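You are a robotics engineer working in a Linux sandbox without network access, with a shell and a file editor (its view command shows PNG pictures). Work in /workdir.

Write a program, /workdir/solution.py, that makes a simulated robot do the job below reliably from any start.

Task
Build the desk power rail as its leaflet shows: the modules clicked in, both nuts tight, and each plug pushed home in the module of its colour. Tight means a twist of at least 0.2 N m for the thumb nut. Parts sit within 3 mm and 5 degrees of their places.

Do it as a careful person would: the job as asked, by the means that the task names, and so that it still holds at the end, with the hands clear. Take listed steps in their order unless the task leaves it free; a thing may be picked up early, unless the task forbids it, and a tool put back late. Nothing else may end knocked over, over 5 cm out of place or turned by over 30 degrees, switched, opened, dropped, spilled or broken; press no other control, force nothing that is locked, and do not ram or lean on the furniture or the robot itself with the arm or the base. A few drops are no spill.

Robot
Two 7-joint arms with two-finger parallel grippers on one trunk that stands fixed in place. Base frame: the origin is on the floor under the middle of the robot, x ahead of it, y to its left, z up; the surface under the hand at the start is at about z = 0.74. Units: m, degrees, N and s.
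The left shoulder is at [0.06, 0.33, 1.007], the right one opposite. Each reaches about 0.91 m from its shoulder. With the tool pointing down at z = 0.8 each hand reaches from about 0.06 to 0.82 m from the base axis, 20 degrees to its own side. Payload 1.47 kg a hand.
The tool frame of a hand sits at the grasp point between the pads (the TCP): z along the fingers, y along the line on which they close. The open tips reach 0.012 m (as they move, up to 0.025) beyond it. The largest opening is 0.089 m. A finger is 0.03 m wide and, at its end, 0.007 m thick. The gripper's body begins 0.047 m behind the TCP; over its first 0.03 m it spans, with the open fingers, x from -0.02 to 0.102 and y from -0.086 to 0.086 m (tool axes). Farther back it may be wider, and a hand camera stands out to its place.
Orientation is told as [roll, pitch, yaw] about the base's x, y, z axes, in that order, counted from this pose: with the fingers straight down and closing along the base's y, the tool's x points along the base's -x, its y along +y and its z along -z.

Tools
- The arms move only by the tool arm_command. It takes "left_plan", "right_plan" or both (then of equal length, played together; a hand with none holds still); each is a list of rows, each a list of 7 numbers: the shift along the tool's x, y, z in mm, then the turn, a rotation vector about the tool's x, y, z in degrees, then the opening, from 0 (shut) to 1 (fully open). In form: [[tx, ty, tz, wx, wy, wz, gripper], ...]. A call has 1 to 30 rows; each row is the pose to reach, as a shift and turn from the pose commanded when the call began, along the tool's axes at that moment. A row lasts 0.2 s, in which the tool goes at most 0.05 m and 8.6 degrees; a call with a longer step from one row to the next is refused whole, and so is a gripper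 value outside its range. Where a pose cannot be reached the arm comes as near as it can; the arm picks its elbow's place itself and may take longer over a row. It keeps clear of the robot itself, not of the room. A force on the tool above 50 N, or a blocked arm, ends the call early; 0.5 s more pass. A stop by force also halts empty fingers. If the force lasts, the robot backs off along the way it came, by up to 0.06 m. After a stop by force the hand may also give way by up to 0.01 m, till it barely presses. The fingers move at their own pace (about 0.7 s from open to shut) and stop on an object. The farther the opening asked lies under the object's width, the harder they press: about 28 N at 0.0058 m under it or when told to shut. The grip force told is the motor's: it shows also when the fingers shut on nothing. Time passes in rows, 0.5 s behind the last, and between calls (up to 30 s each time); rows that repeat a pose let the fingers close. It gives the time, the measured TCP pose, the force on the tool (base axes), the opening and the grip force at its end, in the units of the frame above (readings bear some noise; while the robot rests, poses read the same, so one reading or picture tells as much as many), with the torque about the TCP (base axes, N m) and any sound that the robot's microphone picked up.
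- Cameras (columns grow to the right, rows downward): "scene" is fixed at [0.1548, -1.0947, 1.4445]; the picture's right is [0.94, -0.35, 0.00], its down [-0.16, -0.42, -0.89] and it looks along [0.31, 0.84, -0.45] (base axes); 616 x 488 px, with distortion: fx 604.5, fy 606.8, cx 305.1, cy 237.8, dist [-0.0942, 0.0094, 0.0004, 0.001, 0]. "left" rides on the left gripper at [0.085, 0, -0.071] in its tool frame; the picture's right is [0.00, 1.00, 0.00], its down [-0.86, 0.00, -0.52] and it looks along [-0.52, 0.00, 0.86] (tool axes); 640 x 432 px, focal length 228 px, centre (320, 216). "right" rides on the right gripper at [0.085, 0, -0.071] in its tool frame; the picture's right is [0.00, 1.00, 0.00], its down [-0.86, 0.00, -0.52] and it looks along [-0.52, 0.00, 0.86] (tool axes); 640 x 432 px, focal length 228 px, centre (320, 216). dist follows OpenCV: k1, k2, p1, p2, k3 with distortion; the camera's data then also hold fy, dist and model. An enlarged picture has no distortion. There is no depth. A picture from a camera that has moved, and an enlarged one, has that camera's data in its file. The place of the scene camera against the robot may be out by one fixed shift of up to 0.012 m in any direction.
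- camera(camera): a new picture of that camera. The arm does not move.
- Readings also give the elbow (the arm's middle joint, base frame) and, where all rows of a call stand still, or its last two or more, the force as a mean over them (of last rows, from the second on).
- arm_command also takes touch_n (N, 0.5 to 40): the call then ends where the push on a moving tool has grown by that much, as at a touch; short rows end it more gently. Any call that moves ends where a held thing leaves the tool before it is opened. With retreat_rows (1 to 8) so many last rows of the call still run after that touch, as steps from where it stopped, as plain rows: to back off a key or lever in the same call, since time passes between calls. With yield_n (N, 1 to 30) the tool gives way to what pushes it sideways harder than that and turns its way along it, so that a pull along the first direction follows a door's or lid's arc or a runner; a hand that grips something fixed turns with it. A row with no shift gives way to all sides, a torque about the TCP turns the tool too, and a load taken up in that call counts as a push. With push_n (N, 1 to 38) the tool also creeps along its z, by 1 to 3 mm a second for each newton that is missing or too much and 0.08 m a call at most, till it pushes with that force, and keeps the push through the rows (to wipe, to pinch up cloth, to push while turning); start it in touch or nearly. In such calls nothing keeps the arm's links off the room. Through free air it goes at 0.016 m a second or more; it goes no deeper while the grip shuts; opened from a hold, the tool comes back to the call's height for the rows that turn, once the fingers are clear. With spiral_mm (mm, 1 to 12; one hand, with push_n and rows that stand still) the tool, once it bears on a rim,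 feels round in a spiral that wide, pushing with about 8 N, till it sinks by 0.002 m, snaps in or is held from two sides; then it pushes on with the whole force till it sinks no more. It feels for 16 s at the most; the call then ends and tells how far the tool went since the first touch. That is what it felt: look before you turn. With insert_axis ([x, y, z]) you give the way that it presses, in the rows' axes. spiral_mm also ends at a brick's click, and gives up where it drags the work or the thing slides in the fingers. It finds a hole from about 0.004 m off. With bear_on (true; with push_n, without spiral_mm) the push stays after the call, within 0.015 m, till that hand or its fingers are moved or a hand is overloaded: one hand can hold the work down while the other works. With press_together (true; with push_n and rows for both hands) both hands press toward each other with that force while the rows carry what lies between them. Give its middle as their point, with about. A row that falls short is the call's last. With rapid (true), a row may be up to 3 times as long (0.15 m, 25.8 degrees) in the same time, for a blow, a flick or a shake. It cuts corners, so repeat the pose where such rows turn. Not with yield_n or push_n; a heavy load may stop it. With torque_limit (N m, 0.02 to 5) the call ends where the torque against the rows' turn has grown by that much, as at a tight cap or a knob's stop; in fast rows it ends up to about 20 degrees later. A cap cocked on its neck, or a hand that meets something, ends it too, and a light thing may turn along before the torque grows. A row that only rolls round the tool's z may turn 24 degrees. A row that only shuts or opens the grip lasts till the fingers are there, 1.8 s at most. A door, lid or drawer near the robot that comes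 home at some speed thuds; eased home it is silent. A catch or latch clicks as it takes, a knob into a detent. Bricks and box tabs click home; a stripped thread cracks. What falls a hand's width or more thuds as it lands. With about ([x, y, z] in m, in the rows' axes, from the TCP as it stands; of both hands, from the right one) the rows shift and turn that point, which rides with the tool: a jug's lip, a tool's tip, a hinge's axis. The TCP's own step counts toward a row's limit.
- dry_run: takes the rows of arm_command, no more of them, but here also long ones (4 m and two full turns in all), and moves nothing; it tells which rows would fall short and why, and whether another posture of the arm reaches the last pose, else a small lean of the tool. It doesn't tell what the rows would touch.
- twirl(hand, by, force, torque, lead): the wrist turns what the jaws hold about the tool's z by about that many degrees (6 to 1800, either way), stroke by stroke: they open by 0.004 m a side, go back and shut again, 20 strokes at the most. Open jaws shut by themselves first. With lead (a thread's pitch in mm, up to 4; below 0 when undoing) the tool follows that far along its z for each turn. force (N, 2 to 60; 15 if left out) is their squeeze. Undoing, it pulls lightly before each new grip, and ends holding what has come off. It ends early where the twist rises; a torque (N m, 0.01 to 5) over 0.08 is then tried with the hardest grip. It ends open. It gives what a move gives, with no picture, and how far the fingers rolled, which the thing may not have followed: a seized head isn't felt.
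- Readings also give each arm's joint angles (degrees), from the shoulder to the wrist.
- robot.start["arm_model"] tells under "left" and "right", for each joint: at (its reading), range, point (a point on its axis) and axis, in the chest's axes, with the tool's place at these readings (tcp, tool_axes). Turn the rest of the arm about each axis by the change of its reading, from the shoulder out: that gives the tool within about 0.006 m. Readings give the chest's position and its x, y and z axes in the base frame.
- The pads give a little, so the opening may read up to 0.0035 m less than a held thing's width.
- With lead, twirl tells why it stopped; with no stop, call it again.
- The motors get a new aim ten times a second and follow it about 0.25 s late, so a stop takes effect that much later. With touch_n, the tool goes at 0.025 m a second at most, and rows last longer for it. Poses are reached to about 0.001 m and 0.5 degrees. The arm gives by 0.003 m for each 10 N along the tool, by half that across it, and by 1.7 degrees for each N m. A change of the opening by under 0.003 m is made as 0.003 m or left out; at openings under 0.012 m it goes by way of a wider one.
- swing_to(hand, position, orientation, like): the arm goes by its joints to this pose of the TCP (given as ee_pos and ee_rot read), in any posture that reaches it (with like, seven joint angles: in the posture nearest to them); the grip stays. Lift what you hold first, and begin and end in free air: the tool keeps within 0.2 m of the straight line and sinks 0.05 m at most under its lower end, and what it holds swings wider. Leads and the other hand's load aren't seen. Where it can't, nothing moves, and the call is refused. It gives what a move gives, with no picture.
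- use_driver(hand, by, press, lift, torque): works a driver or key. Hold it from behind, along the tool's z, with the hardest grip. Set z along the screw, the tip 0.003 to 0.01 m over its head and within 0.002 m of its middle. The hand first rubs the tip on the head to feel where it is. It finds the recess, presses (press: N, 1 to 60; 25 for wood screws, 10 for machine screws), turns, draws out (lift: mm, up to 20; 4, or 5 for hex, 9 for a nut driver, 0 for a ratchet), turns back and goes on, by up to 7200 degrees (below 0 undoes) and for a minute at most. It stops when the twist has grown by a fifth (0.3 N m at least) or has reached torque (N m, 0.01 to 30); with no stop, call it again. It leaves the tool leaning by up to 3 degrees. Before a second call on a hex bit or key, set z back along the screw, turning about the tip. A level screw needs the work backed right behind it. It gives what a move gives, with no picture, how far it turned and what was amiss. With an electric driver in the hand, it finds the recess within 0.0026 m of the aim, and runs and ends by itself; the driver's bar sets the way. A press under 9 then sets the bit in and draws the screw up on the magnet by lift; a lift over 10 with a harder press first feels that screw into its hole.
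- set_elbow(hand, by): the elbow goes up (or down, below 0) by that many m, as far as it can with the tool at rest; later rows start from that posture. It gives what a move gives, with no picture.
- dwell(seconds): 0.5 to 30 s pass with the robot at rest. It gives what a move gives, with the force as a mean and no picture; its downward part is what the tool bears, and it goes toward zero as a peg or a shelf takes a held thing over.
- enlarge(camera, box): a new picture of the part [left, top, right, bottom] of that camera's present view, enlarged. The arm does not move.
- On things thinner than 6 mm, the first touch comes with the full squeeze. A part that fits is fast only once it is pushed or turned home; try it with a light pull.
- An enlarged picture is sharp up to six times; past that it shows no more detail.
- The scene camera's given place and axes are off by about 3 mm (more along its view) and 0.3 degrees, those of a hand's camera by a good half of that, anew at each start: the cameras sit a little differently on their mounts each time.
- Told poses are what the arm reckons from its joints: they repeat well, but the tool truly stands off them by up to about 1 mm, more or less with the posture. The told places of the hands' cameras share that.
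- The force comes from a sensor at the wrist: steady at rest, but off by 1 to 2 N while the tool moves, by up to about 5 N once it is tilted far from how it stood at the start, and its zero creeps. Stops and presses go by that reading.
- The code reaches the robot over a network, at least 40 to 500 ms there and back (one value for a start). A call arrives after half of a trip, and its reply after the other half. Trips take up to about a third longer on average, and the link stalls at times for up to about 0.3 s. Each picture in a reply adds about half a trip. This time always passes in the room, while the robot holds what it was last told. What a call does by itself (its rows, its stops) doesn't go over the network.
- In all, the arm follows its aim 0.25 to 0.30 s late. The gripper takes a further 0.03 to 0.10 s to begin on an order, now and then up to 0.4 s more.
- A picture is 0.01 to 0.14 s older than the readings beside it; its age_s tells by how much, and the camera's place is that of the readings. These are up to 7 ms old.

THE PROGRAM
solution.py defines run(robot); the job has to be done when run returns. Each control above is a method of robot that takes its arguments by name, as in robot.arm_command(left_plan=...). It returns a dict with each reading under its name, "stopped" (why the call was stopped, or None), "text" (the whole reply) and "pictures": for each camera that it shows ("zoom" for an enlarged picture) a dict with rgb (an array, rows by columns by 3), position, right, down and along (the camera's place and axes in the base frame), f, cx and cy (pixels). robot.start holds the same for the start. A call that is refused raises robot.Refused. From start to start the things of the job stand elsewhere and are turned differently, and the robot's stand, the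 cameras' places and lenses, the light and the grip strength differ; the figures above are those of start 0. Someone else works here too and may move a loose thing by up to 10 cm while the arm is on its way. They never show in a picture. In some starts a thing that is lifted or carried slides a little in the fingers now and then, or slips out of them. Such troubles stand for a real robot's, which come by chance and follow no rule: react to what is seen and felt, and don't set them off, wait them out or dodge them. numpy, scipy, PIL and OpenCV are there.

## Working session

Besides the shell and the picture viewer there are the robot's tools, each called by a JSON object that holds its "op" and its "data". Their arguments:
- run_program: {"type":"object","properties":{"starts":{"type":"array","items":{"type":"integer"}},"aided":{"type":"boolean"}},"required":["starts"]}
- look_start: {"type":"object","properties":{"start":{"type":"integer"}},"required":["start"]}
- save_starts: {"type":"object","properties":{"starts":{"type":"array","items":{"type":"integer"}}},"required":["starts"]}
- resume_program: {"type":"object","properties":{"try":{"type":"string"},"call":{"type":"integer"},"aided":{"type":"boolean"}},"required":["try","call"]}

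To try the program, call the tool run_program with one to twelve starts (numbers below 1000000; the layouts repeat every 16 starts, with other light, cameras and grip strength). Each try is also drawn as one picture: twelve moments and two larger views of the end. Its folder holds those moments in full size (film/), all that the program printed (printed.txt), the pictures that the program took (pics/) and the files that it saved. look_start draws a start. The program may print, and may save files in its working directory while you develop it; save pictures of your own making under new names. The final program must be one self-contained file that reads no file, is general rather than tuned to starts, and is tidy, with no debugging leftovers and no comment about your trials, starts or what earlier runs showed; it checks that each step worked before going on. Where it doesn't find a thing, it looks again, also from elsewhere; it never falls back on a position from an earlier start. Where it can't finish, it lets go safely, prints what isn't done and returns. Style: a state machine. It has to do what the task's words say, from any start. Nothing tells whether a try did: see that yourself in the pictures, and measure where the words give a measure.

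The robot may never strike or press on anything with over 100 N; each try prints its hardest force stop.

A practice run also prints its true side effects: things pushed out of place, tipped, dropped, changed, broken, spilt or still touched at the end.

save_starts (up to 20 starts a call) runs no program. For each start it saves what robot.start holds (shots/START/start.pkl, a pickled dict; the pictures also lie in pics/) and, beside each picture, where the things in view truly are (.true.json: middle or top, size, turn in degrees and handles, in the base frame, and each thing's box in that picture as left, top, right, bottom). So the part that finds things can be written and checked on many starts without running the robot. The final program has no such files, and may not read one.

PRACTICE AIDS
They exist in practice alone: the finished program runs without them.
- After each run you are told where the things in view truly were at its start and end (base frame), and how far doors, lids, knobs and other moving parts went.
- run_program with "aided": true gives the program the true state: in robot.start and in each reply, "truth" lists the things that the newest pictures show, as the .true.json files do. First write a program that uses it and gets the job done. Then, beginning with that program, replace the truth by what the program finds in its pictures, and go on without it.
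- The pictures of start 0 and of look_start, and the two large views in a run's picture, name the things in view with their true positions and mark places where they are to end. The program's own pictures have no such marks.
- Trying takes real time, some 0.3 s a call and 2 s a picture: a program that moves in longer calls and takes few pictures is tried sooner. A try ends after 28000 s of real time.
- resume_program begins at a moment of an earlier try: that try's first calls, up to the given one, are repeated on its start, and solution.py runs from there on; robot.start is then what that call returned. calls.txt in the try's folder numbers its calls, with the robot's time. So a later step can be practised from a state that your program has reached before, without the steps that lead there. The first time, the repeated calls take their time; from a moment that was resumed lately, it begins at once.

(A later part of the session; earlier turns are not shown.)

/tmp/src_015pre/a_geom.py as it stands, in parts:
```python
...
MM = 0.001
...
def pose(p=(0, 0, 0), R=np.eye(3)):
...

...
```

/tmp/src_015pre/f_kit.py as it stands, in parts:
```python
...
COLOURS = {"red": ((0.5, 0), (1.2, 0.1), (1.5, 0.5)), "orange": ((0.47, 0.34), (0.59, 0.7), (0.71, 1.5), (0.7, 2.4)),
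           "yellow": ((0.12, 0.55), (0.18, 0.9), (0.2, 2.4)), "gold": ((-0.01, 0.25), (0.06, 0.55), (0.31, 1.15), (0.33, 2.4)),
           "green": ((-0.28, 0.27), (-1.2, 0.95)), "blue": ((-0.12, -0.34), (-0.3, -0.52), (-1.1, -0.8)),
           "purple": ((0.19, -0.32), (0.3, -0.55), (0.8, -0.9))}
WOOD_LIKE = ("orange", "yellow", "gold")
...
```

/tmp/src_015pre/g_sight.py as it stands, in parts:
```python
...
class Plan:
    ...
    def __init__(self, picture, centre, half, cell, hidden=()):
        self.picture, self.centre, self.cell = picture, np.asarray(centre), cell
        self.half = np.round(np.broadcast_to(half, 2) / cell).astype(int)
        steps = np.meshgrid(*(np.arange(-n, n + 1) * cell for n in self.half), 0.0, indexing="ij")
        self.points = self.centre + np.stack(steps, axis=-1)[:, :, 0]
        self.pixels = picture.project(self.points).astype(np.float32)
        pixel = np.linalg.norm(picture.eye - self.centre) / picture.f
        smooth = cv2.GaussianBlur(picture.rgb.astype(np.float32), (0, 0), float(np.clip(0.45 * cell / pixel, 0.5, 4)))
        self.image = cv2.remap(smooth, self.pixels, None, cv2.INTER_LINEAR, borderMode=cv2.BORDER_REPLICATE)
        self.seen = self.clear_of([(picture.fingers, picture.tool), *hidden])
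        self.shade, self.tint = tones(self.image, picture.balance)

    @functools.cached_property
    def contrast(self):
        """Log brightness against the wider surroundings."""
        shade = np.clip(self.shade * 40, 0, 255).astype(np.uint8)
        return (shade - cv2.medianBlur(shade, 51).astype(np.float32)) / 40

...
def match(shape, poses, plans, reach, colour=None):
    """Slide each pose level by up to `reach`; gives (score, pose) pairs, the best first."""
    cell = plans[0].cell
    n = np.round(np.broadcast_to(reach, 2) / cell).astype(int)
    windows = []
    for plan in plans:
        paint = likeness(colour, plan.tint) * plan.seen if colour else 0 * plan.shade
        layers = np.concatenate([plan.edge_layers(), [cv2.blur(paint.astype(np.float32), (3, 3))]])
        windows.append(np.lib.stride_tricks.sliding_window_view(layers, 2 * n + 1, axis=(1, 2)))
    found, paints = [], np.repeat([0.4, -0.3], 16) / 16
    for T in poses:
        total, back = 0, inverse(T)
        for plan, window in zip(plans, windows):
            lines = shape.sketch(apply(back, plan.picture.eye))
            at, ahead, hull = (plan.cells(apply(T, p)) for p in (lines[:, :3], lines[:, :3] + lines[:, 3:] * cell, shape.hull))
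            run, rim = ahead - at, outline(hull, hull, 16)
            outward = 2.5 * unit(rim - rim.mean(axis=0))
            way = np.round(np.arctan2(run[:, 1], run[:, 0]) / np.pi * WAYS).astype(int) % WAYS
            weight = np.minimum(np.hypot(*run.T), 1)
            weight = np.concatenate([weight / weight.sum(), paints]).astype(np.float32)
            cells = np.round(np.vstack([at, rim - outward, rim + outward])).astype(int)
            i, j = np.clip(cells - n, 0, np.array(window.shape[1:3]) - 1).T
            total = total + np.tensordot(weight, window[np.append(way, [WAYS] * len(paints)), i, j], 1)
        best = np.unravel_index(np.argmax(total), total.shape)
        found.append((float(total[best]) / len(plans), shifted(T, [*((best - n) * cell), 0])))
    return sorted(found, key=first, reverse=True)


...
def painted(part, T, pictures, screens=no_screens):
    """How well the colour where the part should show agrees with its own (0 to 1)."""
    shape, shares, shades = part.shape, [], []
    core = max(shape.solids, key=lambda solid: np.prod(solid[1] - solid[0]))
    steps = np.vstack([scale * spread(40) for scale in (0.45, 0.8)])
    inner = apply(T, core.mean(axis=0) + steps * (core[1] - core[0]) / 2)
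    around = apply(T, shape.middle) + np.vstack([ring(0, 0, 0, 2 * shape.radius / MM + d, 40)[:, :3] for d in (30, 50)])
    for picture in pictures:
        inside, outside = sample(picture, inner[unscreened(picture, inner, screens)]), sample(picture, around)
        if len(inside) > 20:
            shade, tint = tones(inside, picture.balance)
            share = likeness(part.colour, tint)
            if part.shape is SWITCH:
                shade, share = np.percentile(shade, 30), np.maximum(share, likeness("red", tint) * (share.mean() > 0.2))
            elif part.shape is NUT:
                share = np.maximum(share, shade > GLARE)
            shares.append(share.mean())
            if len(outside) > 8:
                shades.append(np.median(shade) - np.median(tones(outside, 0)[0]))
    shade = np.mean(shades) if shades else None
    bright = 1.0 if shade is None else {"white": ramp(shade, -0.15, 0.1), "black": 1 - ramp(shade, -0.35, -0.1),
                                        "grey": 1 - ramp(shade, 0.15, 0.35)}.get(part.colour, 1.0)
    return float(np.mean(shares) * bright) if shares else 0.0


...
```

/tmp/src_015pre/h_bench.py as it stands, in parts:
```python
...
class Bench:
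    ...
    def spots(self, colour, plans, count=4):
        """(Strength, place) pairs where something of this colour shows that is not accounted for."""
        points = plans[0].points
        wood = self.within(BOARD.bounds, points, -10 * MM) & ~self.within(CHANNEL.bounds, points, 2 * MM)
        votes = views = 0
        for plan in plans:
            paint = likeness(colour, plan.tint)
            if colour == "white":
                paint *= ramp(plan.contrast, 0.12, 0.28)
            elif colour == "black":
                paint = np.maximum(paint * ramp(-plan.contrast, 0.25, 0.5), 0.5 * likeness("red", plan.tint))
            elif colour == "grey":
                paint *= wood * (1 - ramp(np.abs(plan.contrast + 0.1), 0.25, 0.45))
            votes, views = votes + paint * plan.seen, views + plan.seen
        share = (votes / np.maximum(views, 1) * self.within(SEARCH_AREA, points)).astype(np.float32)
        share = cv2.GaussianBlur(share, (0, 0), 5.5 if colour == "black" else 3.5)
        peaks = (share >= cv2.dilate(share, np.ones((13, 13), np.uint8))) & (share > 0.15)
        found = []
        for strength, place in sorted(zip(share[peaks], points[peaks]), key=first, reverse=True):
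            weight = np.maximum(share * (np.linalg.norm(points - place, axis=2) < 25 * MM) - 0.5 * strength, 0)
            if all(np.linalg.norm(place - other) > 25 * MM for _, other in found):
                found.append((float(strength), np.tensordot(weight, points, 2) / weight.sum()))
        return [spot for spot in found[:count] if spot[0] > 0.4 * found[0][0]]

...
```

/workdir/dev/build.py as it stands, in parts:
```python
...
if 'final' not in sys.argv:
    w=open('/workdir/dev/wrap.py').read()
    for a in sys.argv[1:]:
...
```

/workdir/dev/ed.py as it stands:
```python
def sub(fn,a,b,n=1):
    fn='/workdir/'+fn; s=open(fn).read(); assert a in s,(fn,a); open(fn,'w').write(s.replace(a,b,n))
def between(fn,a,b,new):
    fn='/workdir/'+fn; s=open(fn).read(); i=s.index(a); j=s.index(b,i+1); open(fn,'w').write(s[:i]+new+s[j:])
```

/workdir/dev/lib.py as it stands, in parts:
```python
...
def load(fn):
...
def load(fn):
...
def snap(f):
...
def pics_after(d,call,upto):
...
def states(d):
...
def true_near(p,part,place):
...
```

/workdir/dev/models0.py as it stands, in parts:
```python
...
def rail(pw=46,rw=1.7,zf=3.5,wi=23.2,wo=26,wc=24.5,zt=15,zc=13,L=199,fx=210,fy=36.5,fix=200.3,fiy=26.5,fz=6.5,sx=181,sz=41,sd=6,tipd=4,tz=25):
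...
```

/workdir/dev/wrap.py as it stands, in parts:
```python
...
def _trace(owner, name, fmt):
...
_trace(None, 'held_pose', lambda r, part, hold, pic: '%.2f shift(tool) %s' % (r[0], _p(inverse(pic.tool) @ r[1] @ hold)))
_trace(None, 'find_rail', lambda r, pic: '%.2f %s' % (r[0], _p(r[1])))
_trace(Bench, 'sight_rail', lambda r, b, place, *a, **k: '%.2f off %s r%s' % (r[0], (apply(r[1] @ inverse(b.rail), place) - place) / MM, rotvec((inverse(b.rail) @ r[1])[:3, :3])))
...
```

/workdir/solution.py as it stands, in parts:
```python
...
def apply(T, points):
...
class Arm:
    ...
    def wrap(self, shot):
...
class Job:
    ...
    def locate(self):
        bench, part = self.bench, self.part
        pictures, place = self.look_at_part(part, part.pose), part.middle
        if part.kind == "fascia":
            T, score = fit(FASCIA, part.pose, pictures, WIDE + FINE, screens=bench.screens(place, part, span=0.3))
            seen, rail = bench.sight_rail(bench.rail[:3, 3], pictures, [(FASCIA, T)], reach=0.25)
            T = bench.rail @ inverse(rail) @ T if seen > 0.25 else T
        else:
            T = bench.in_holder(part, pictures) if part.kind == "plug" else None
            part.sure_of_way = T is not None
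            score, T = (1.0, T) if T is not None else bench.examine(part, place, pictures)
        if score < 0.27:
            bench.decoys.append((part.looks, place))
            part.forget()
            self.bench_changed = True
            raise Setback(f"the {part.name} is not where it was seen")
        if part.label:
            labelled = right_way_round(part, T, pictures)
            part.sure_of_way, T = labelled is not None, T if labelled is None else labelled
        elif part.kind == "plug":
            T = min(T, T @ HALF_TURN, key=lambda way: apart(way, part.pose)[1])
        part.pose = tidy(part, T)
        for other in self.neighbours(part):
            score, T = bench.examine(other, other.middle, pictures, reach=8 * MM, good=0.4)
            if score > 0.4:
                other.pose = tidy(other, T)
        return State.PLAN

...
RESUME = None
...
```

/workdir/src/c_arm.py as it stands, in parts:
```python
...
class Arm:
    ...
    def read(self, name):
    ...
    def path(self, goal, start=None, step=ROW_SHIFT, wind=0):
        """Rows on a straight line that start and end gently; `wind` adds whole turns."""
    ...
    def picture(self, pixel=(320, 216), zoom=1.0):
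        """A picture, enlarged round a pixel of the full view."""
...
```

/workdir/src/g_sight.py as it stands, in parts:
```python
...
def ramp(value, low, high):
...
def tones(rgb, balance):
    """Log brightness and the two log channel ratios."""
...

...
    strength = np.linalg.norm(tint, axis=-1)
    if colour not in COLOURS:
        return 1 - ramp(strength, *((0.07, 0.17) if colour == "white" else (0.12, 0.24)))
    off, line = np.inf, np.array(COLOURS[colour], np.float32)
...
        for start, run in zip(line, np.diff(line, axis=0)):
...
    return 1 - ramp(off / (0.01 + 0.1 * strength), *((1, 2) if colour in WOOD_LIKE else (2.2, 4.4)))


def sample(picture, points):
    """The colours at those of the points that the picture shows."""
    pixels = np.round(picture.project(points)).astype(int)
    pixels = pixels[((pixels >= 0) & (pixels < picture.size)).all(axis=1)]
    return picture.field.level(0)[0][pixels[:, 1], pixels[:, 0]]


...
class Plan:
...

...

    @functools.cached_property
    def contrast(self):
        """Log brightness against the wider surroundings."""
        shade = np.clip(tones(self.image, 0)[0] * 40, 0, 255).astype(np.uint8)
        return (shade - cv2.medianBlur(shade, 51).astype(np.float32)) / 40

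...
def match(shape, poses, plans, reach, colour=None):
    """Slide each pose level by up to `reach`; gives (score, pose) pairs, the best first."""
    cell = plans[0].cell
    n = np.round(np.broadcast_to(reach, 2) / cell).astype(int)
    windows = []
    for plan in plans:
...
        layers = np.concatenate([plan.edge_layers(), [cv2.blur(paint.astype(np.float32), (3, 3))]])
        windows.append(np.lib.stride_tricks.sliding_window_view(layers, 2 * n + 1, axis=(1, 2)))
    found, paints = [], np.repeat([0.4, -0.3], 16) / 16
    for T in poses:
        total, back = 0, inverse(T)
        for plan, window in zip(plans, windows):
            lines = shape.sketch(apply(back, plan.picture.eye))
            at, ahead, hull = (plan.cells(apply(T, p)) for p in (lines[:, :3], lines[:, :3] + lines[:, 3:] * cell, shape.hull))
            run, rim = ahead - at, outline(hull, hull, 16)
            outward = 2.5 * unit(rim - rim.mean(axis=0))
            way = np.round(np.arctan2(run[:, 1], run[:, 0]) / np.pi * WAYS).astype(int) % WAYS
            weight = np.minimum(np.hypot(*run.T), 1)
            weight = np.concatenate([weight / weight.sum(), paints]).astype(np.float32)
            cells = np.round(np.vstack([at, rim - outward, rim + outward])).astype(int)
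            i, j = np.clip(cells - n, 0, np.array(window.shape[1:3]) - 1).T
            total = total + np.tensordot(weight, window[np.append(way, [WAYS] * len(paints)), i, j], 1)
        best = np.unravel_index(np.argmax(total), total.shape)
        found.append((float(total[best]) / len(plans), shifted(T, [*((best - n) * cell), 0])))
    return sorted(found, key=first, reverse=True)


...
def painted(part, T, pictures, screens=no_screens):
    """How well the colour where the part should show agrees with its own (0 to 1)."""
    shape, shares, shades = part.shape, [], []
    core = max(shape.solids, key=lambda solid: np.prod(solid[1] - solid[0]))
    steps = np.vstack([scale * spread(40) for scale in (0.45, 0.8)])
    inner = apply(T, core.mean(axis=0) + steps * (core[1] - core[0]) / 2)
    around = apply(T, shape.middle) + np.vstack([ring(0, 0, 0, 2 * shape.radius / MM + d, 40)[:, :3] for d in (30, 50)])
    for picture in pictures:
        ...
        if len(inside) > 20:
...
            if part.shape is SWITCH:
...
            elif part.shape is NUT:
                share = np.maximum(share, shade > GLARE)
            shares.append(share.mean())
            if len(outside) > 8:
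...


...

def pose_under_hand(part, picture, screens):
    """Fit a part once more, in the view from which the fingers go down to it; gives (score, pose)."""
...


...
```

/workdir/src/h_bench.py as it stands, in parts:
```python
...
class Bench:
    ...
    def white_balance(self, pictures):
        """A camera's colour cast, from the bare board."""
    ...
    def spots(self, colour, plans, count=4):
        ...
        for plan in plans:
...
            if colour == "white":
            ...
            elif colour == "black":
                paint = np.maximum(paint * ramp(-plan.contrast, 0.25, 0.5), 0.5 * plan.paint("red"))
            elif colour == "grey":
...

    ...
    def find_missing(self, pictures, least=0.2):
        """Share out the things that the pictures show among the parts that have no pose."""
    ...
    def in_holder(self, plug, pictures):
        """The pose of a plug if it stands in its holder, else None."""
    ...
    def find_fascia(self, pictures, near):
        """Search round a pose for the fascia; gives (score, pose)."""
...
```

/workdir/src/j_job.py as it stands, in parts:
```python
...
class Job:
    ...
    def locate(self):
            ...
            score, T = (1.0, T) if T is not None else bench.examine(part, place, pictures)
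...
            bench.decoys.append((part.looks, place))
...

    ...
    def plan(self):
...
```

View /workdir/view/show.png

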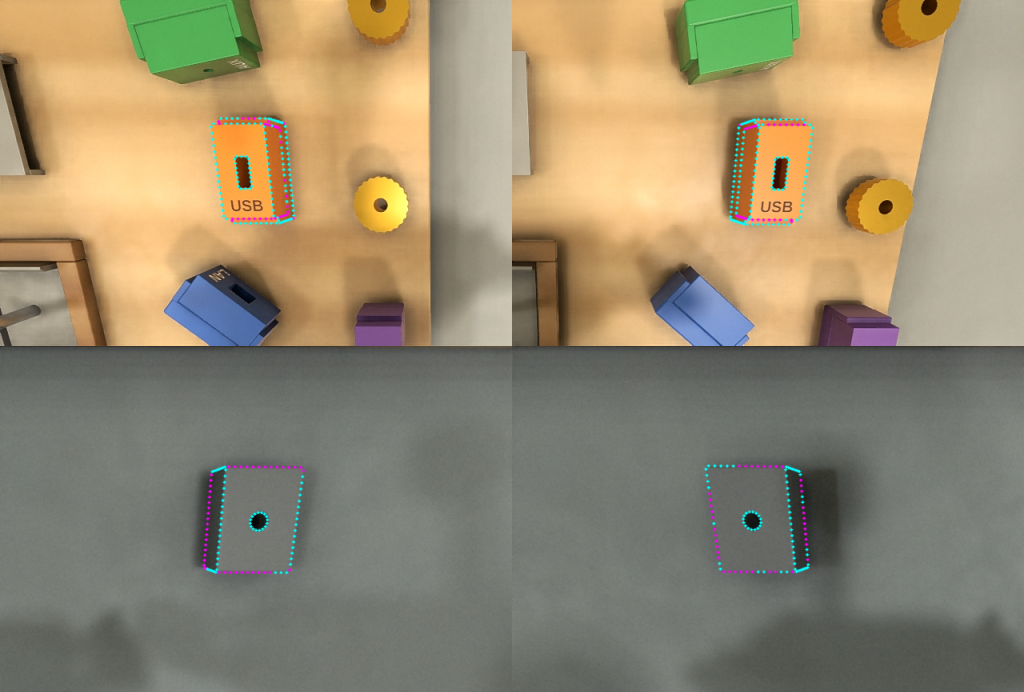

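```bash
cd /workdir && grep -n "likeness\|\.tint\|tones(" src/*.py | cut -c1-190 && cat > /tmp/e11.py <<'EOF'
exec(open('/workdir/dev/ed.py').read())
G='src/g_sight.py'; H='src/h_bench.py'
between(G,'def likeness(','def sample(','''def likeness(colour, rgb, balance):
    """How well pixels agree with a colour; white, grey and black are all neutral, and a clipped red may be redder."""
    tint = tones(rgb, balance)[1]
    strength = np.linalg.norm(tint, axis=-1)
    if colour not in COLOURS:
        return 1 - ramp(strength, *((0.07, 0.17) if colour == "white" else (0.12, 0.24)))
    off, line = np.inf, np.array(COLOURS[colour], np.float32)
    for guess in (tint, np.where(rgb[..., :1] > 248, tint * [1.45, 1], tint)):
        for start, run in zip(line, np.diff(line, axis=0)):
            along = np.clip((guess - start) @ run / (run @ run), 0, 1)
            off = np.minimum(off, np.linalg.norm(guess - start - along[..., None] * run, axis=-1))
    return 1 - ramp(off / (0.01 + 0.1 * strength), *((1, 2) if colour in WOOD_LIKE else (2.2, 4.4)))


''')
sub(G,'''        self.shade, self.tint = tones(self.image, picture.balance)

''','''
    def paint(self, colour):
        return likeness(colour, self.image, self.picture.balance)

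''')
sub(G,'shade = np.clip(self.shade * 40, 0, 255)','shade = np.clip(tones(self.image, 0)[0] * 40, 0, 255)')
sub(G,'paint = likeness(colour, plan.tint) * plan.seen if colour else 0 * plan.shade','paint = plan.seen * (plan.paint(colour) if colour else 0)')
sub(G,'''            shade, tint = tones(inside, picture.balance)
            share = likeness(part.colour, tint)
''','''            shade, share = tones(inside, 0)[0], likeness(part.colour, inside, picture.balance)
''')
sub(G,'''                shade, share = np.percentile(shade, 30), np.maximum(share, likeness("red", tint) * (share.mean() > 0.2))
''','''                rocker = likeness("red", inside, picture.balance) * (share.mean() > 0.2)
                shade, share = np.percentile(shade, 30), np.maximum(share, rocker)
''')
sub(H,'paint = likeness(colour, plan.tint)','paint = plan.paint(colour)')
sub(H,'0.5 * likeness("red", plan.tint)','0.5 * plan.paint("red")')
sub('src/j_job.py','if score < 0.27:','if score < max(0.27 - 0.02 * self.setbacks, 0.19):')
EOF
python3 /tmp/e11.py; export OMP_NUM_THREADS=1 OPENBLAS_NUM_THREADS=1; python3 dev/t48.py 014_start47 242 | head -1; cat > dev/t49.py <<'EOF'
# first survey of aided runs against the truth: t49.py PATTERN k/n
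exec(open('/workdir/dev/lib.py').read())
k,n=map(int,sys.argv[2].split('/'))
for d in sorted(glob.glob('/workdir/runs/%s_*/'%sys.argv[1]))[k::n]:
    S=[x for x in states(d) if x[0]=='SURVEY']
    if not S: continue
    st,name,a,e=S[0]
    if not os.path.exists(d+'s%04d_SURVEY.pkl'%a): continue
    s,b=snap(d+'s%04d_SURVEY.pkl'%a); pics=[load(f) for f in pics_after(d,a,e)]; t0=time.time()
    for half in (pics[:4],pics[4:]):
        bal=b.white_balance(half)
        for p in half: p.balance=bal
    for p in b.parts:
        if p.kind=='fascia': p.pose=b.find_fascia(pics,b.rail@pose([0,0.1,0]))[1]
        if p.kind=='plug': p.pose=b.in_holder(p,pics)
    b.find_missing(pics); out=[]
    for p in b.parts:
        if p.pose is None: out.append('MISSING '+p.name); continue
        ts=[t for t in (true_near(q,p,p.middle) for q in pics) if t]
        if ts and p.kind not in('plug','fascia'):
            er=min(np.linalg.norm(t['centre']-p.middle) for t in ts)/MM
            if er>9: out.append('OFF %s %.0f'%(p.name,er))
    print(d[14:-1],'%.0fs'%(time.time()-t0),out,flush=True)
EOF
(python3 dev/t49.py '01[24]' 0/2 > /tmp/o0 2>&1 & python3 dev/t49.py '01[24]' 1/2 > /tmp/o1 2>&1; wait); sort /tmp/o0 /tmp/o1 | cut -c1-200
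```

```text
src/g_sight.py:15:def tones(rgb, balance):
src/g_sight.py:21:def likeness(colour, tint):
src/g_sight.py:63:        self.shade, self.tint = tones(self.image, picture.balance)
src/g_sight.py:107:        paint = likeness(colour, plan.tint) * plan.seen if colour else 0 * plan.shade
src/g_sight.py:178:            shade, tint = tones(inside, picture.balance)
src/g_sight.py:179:            share = likeness(part.colour, tint)
src/g_sight.py:181:                shade, share = np.percentile(shade, 30), np.maximum(share, likeness("red", tint) * (share.mean() > 0.2))
src/g_sight.py:186:                shades.append(np.median(shade) - np.median(tones(outside, 0)[0]))
src/h_bench.py:113:        return np.median(tones(colours, 0)[1], axis=0) - BOARD_TINT
src/h_bench.py:127:            paint = likeness(colour, plan.tint)
src/h_bench.py:131:                paint = np.maximum(paint * ramp(-plan.contrast, 0.25, 0.5), 0.5 * likeness("red", plan.tint))
014_start47 242 usb module 0.68 raw 0.67 paint 0.94 outl 0.98
           ~~~~~~~~~~~~~~~^^^^^^^^^^^^^^^^^^^^^^^^^^^^^^^^^^^^^^^
    bal=b.white_balance(half)
    colours = np.vstack([sample(picture, apply(self.rail, grid)) for picture in pictures])
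    return _nx.concatenate(arrs, 0, dtype=dtype, casting=casting)
  File "/workdir/dev/t49.py", line 11, in <module>
  File "/workdir/src/h_bench.py", line 112, in white_balance
012_start32 34s []
012_start33 27s []
012_start34 35s []
014_start35 33s []
014_start38 29s []
014_start40 32s []
014_start42 33s []
014_start44 32s []
014_start46 32s []
Traceback (most recent call last):
ValueError: need at least one array to concatenate
```

```bash
cd /workdir && export OMP_NUM_THREADS=1 OPENBLAS_NUM_THREADS=1; sed -i 's/; t0=time.time()$/; t0=time.time()\n    if len(pics)<8: continue/' dev/t49.py; (python3 dev/t49.py '014' 1/4 > /tmp/o0 2>&1 & python3 dev/t49.py '014' 3/4 > /tmp/o1 2>&1; wait); sort /tmp/o0 /tmp/o1 | cut -c1-200; cat > /tmp/e12.py <<'EOF'
exec(open('/workdir/dev/ed.py').read())
s=open('/workdir/dev/wrap.py').read()
if 'pose_under_hand' not in s:
    sub('dev/wrap.py',"_trace(None, 'find_rail'","_trace(None, 'pose_under_hand', lambda r, part, pic, scr: '%.2f moved %s' % (r[0], (apply(r[1], part.shape.middle) - part.middle) / MM))\n_trace(None, 'find_rail'")
EOF
python3 /tmp/e12.py; ls runs/014_start43/s08[02]* runs/014_start43/s07[89]*; python3 dev/build.py runs/014_start43/s0809_SURVEY.pkl; python3 -m pyflakes solution.py 2>&1 | head
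```

```text
014_start36 35s []
014_start39 34s []
014_start41 37s []
014_start43 32s []
014_start45 36s []
014_start47 35s ['OFF switch module 11']
runs/014_start43/s0780_CHOOSE.pkl
runs/014_start43/s0780_LOCATE.pkl
runs/014_start43/s0784_PICK.pkl
runs/014_start43/s0784_PLAN.pkl
runs/014_start43/s0790_ALIGN.pkl
runs/014_start43/s0795_INSERT.pkl
runs/014_start43/s0804_VERIFY.pkl
runs/014_start43/s0809_SURVEY.pkl
runs/014_start43/s0826_CHOOSE.pkl
runs/014_start43/s0826_RECOVER.pkl
runs/014_start43/s0826_SURVEY.pkl
resume at call 809 SURVEY
python3.13: No module named pyflakes
```

```bash
cd /workdir && python3 dev/build.py && grep -c "^RESUME = None" solution.py && free -g | head -2 && df -h /workdir | tail -1
```

```text
1
               total        used        free      shared  buff/cache   available
Mem:               3           0           3           0           0           3
/dev/vda        252G  4.3G   77G   6% /
```

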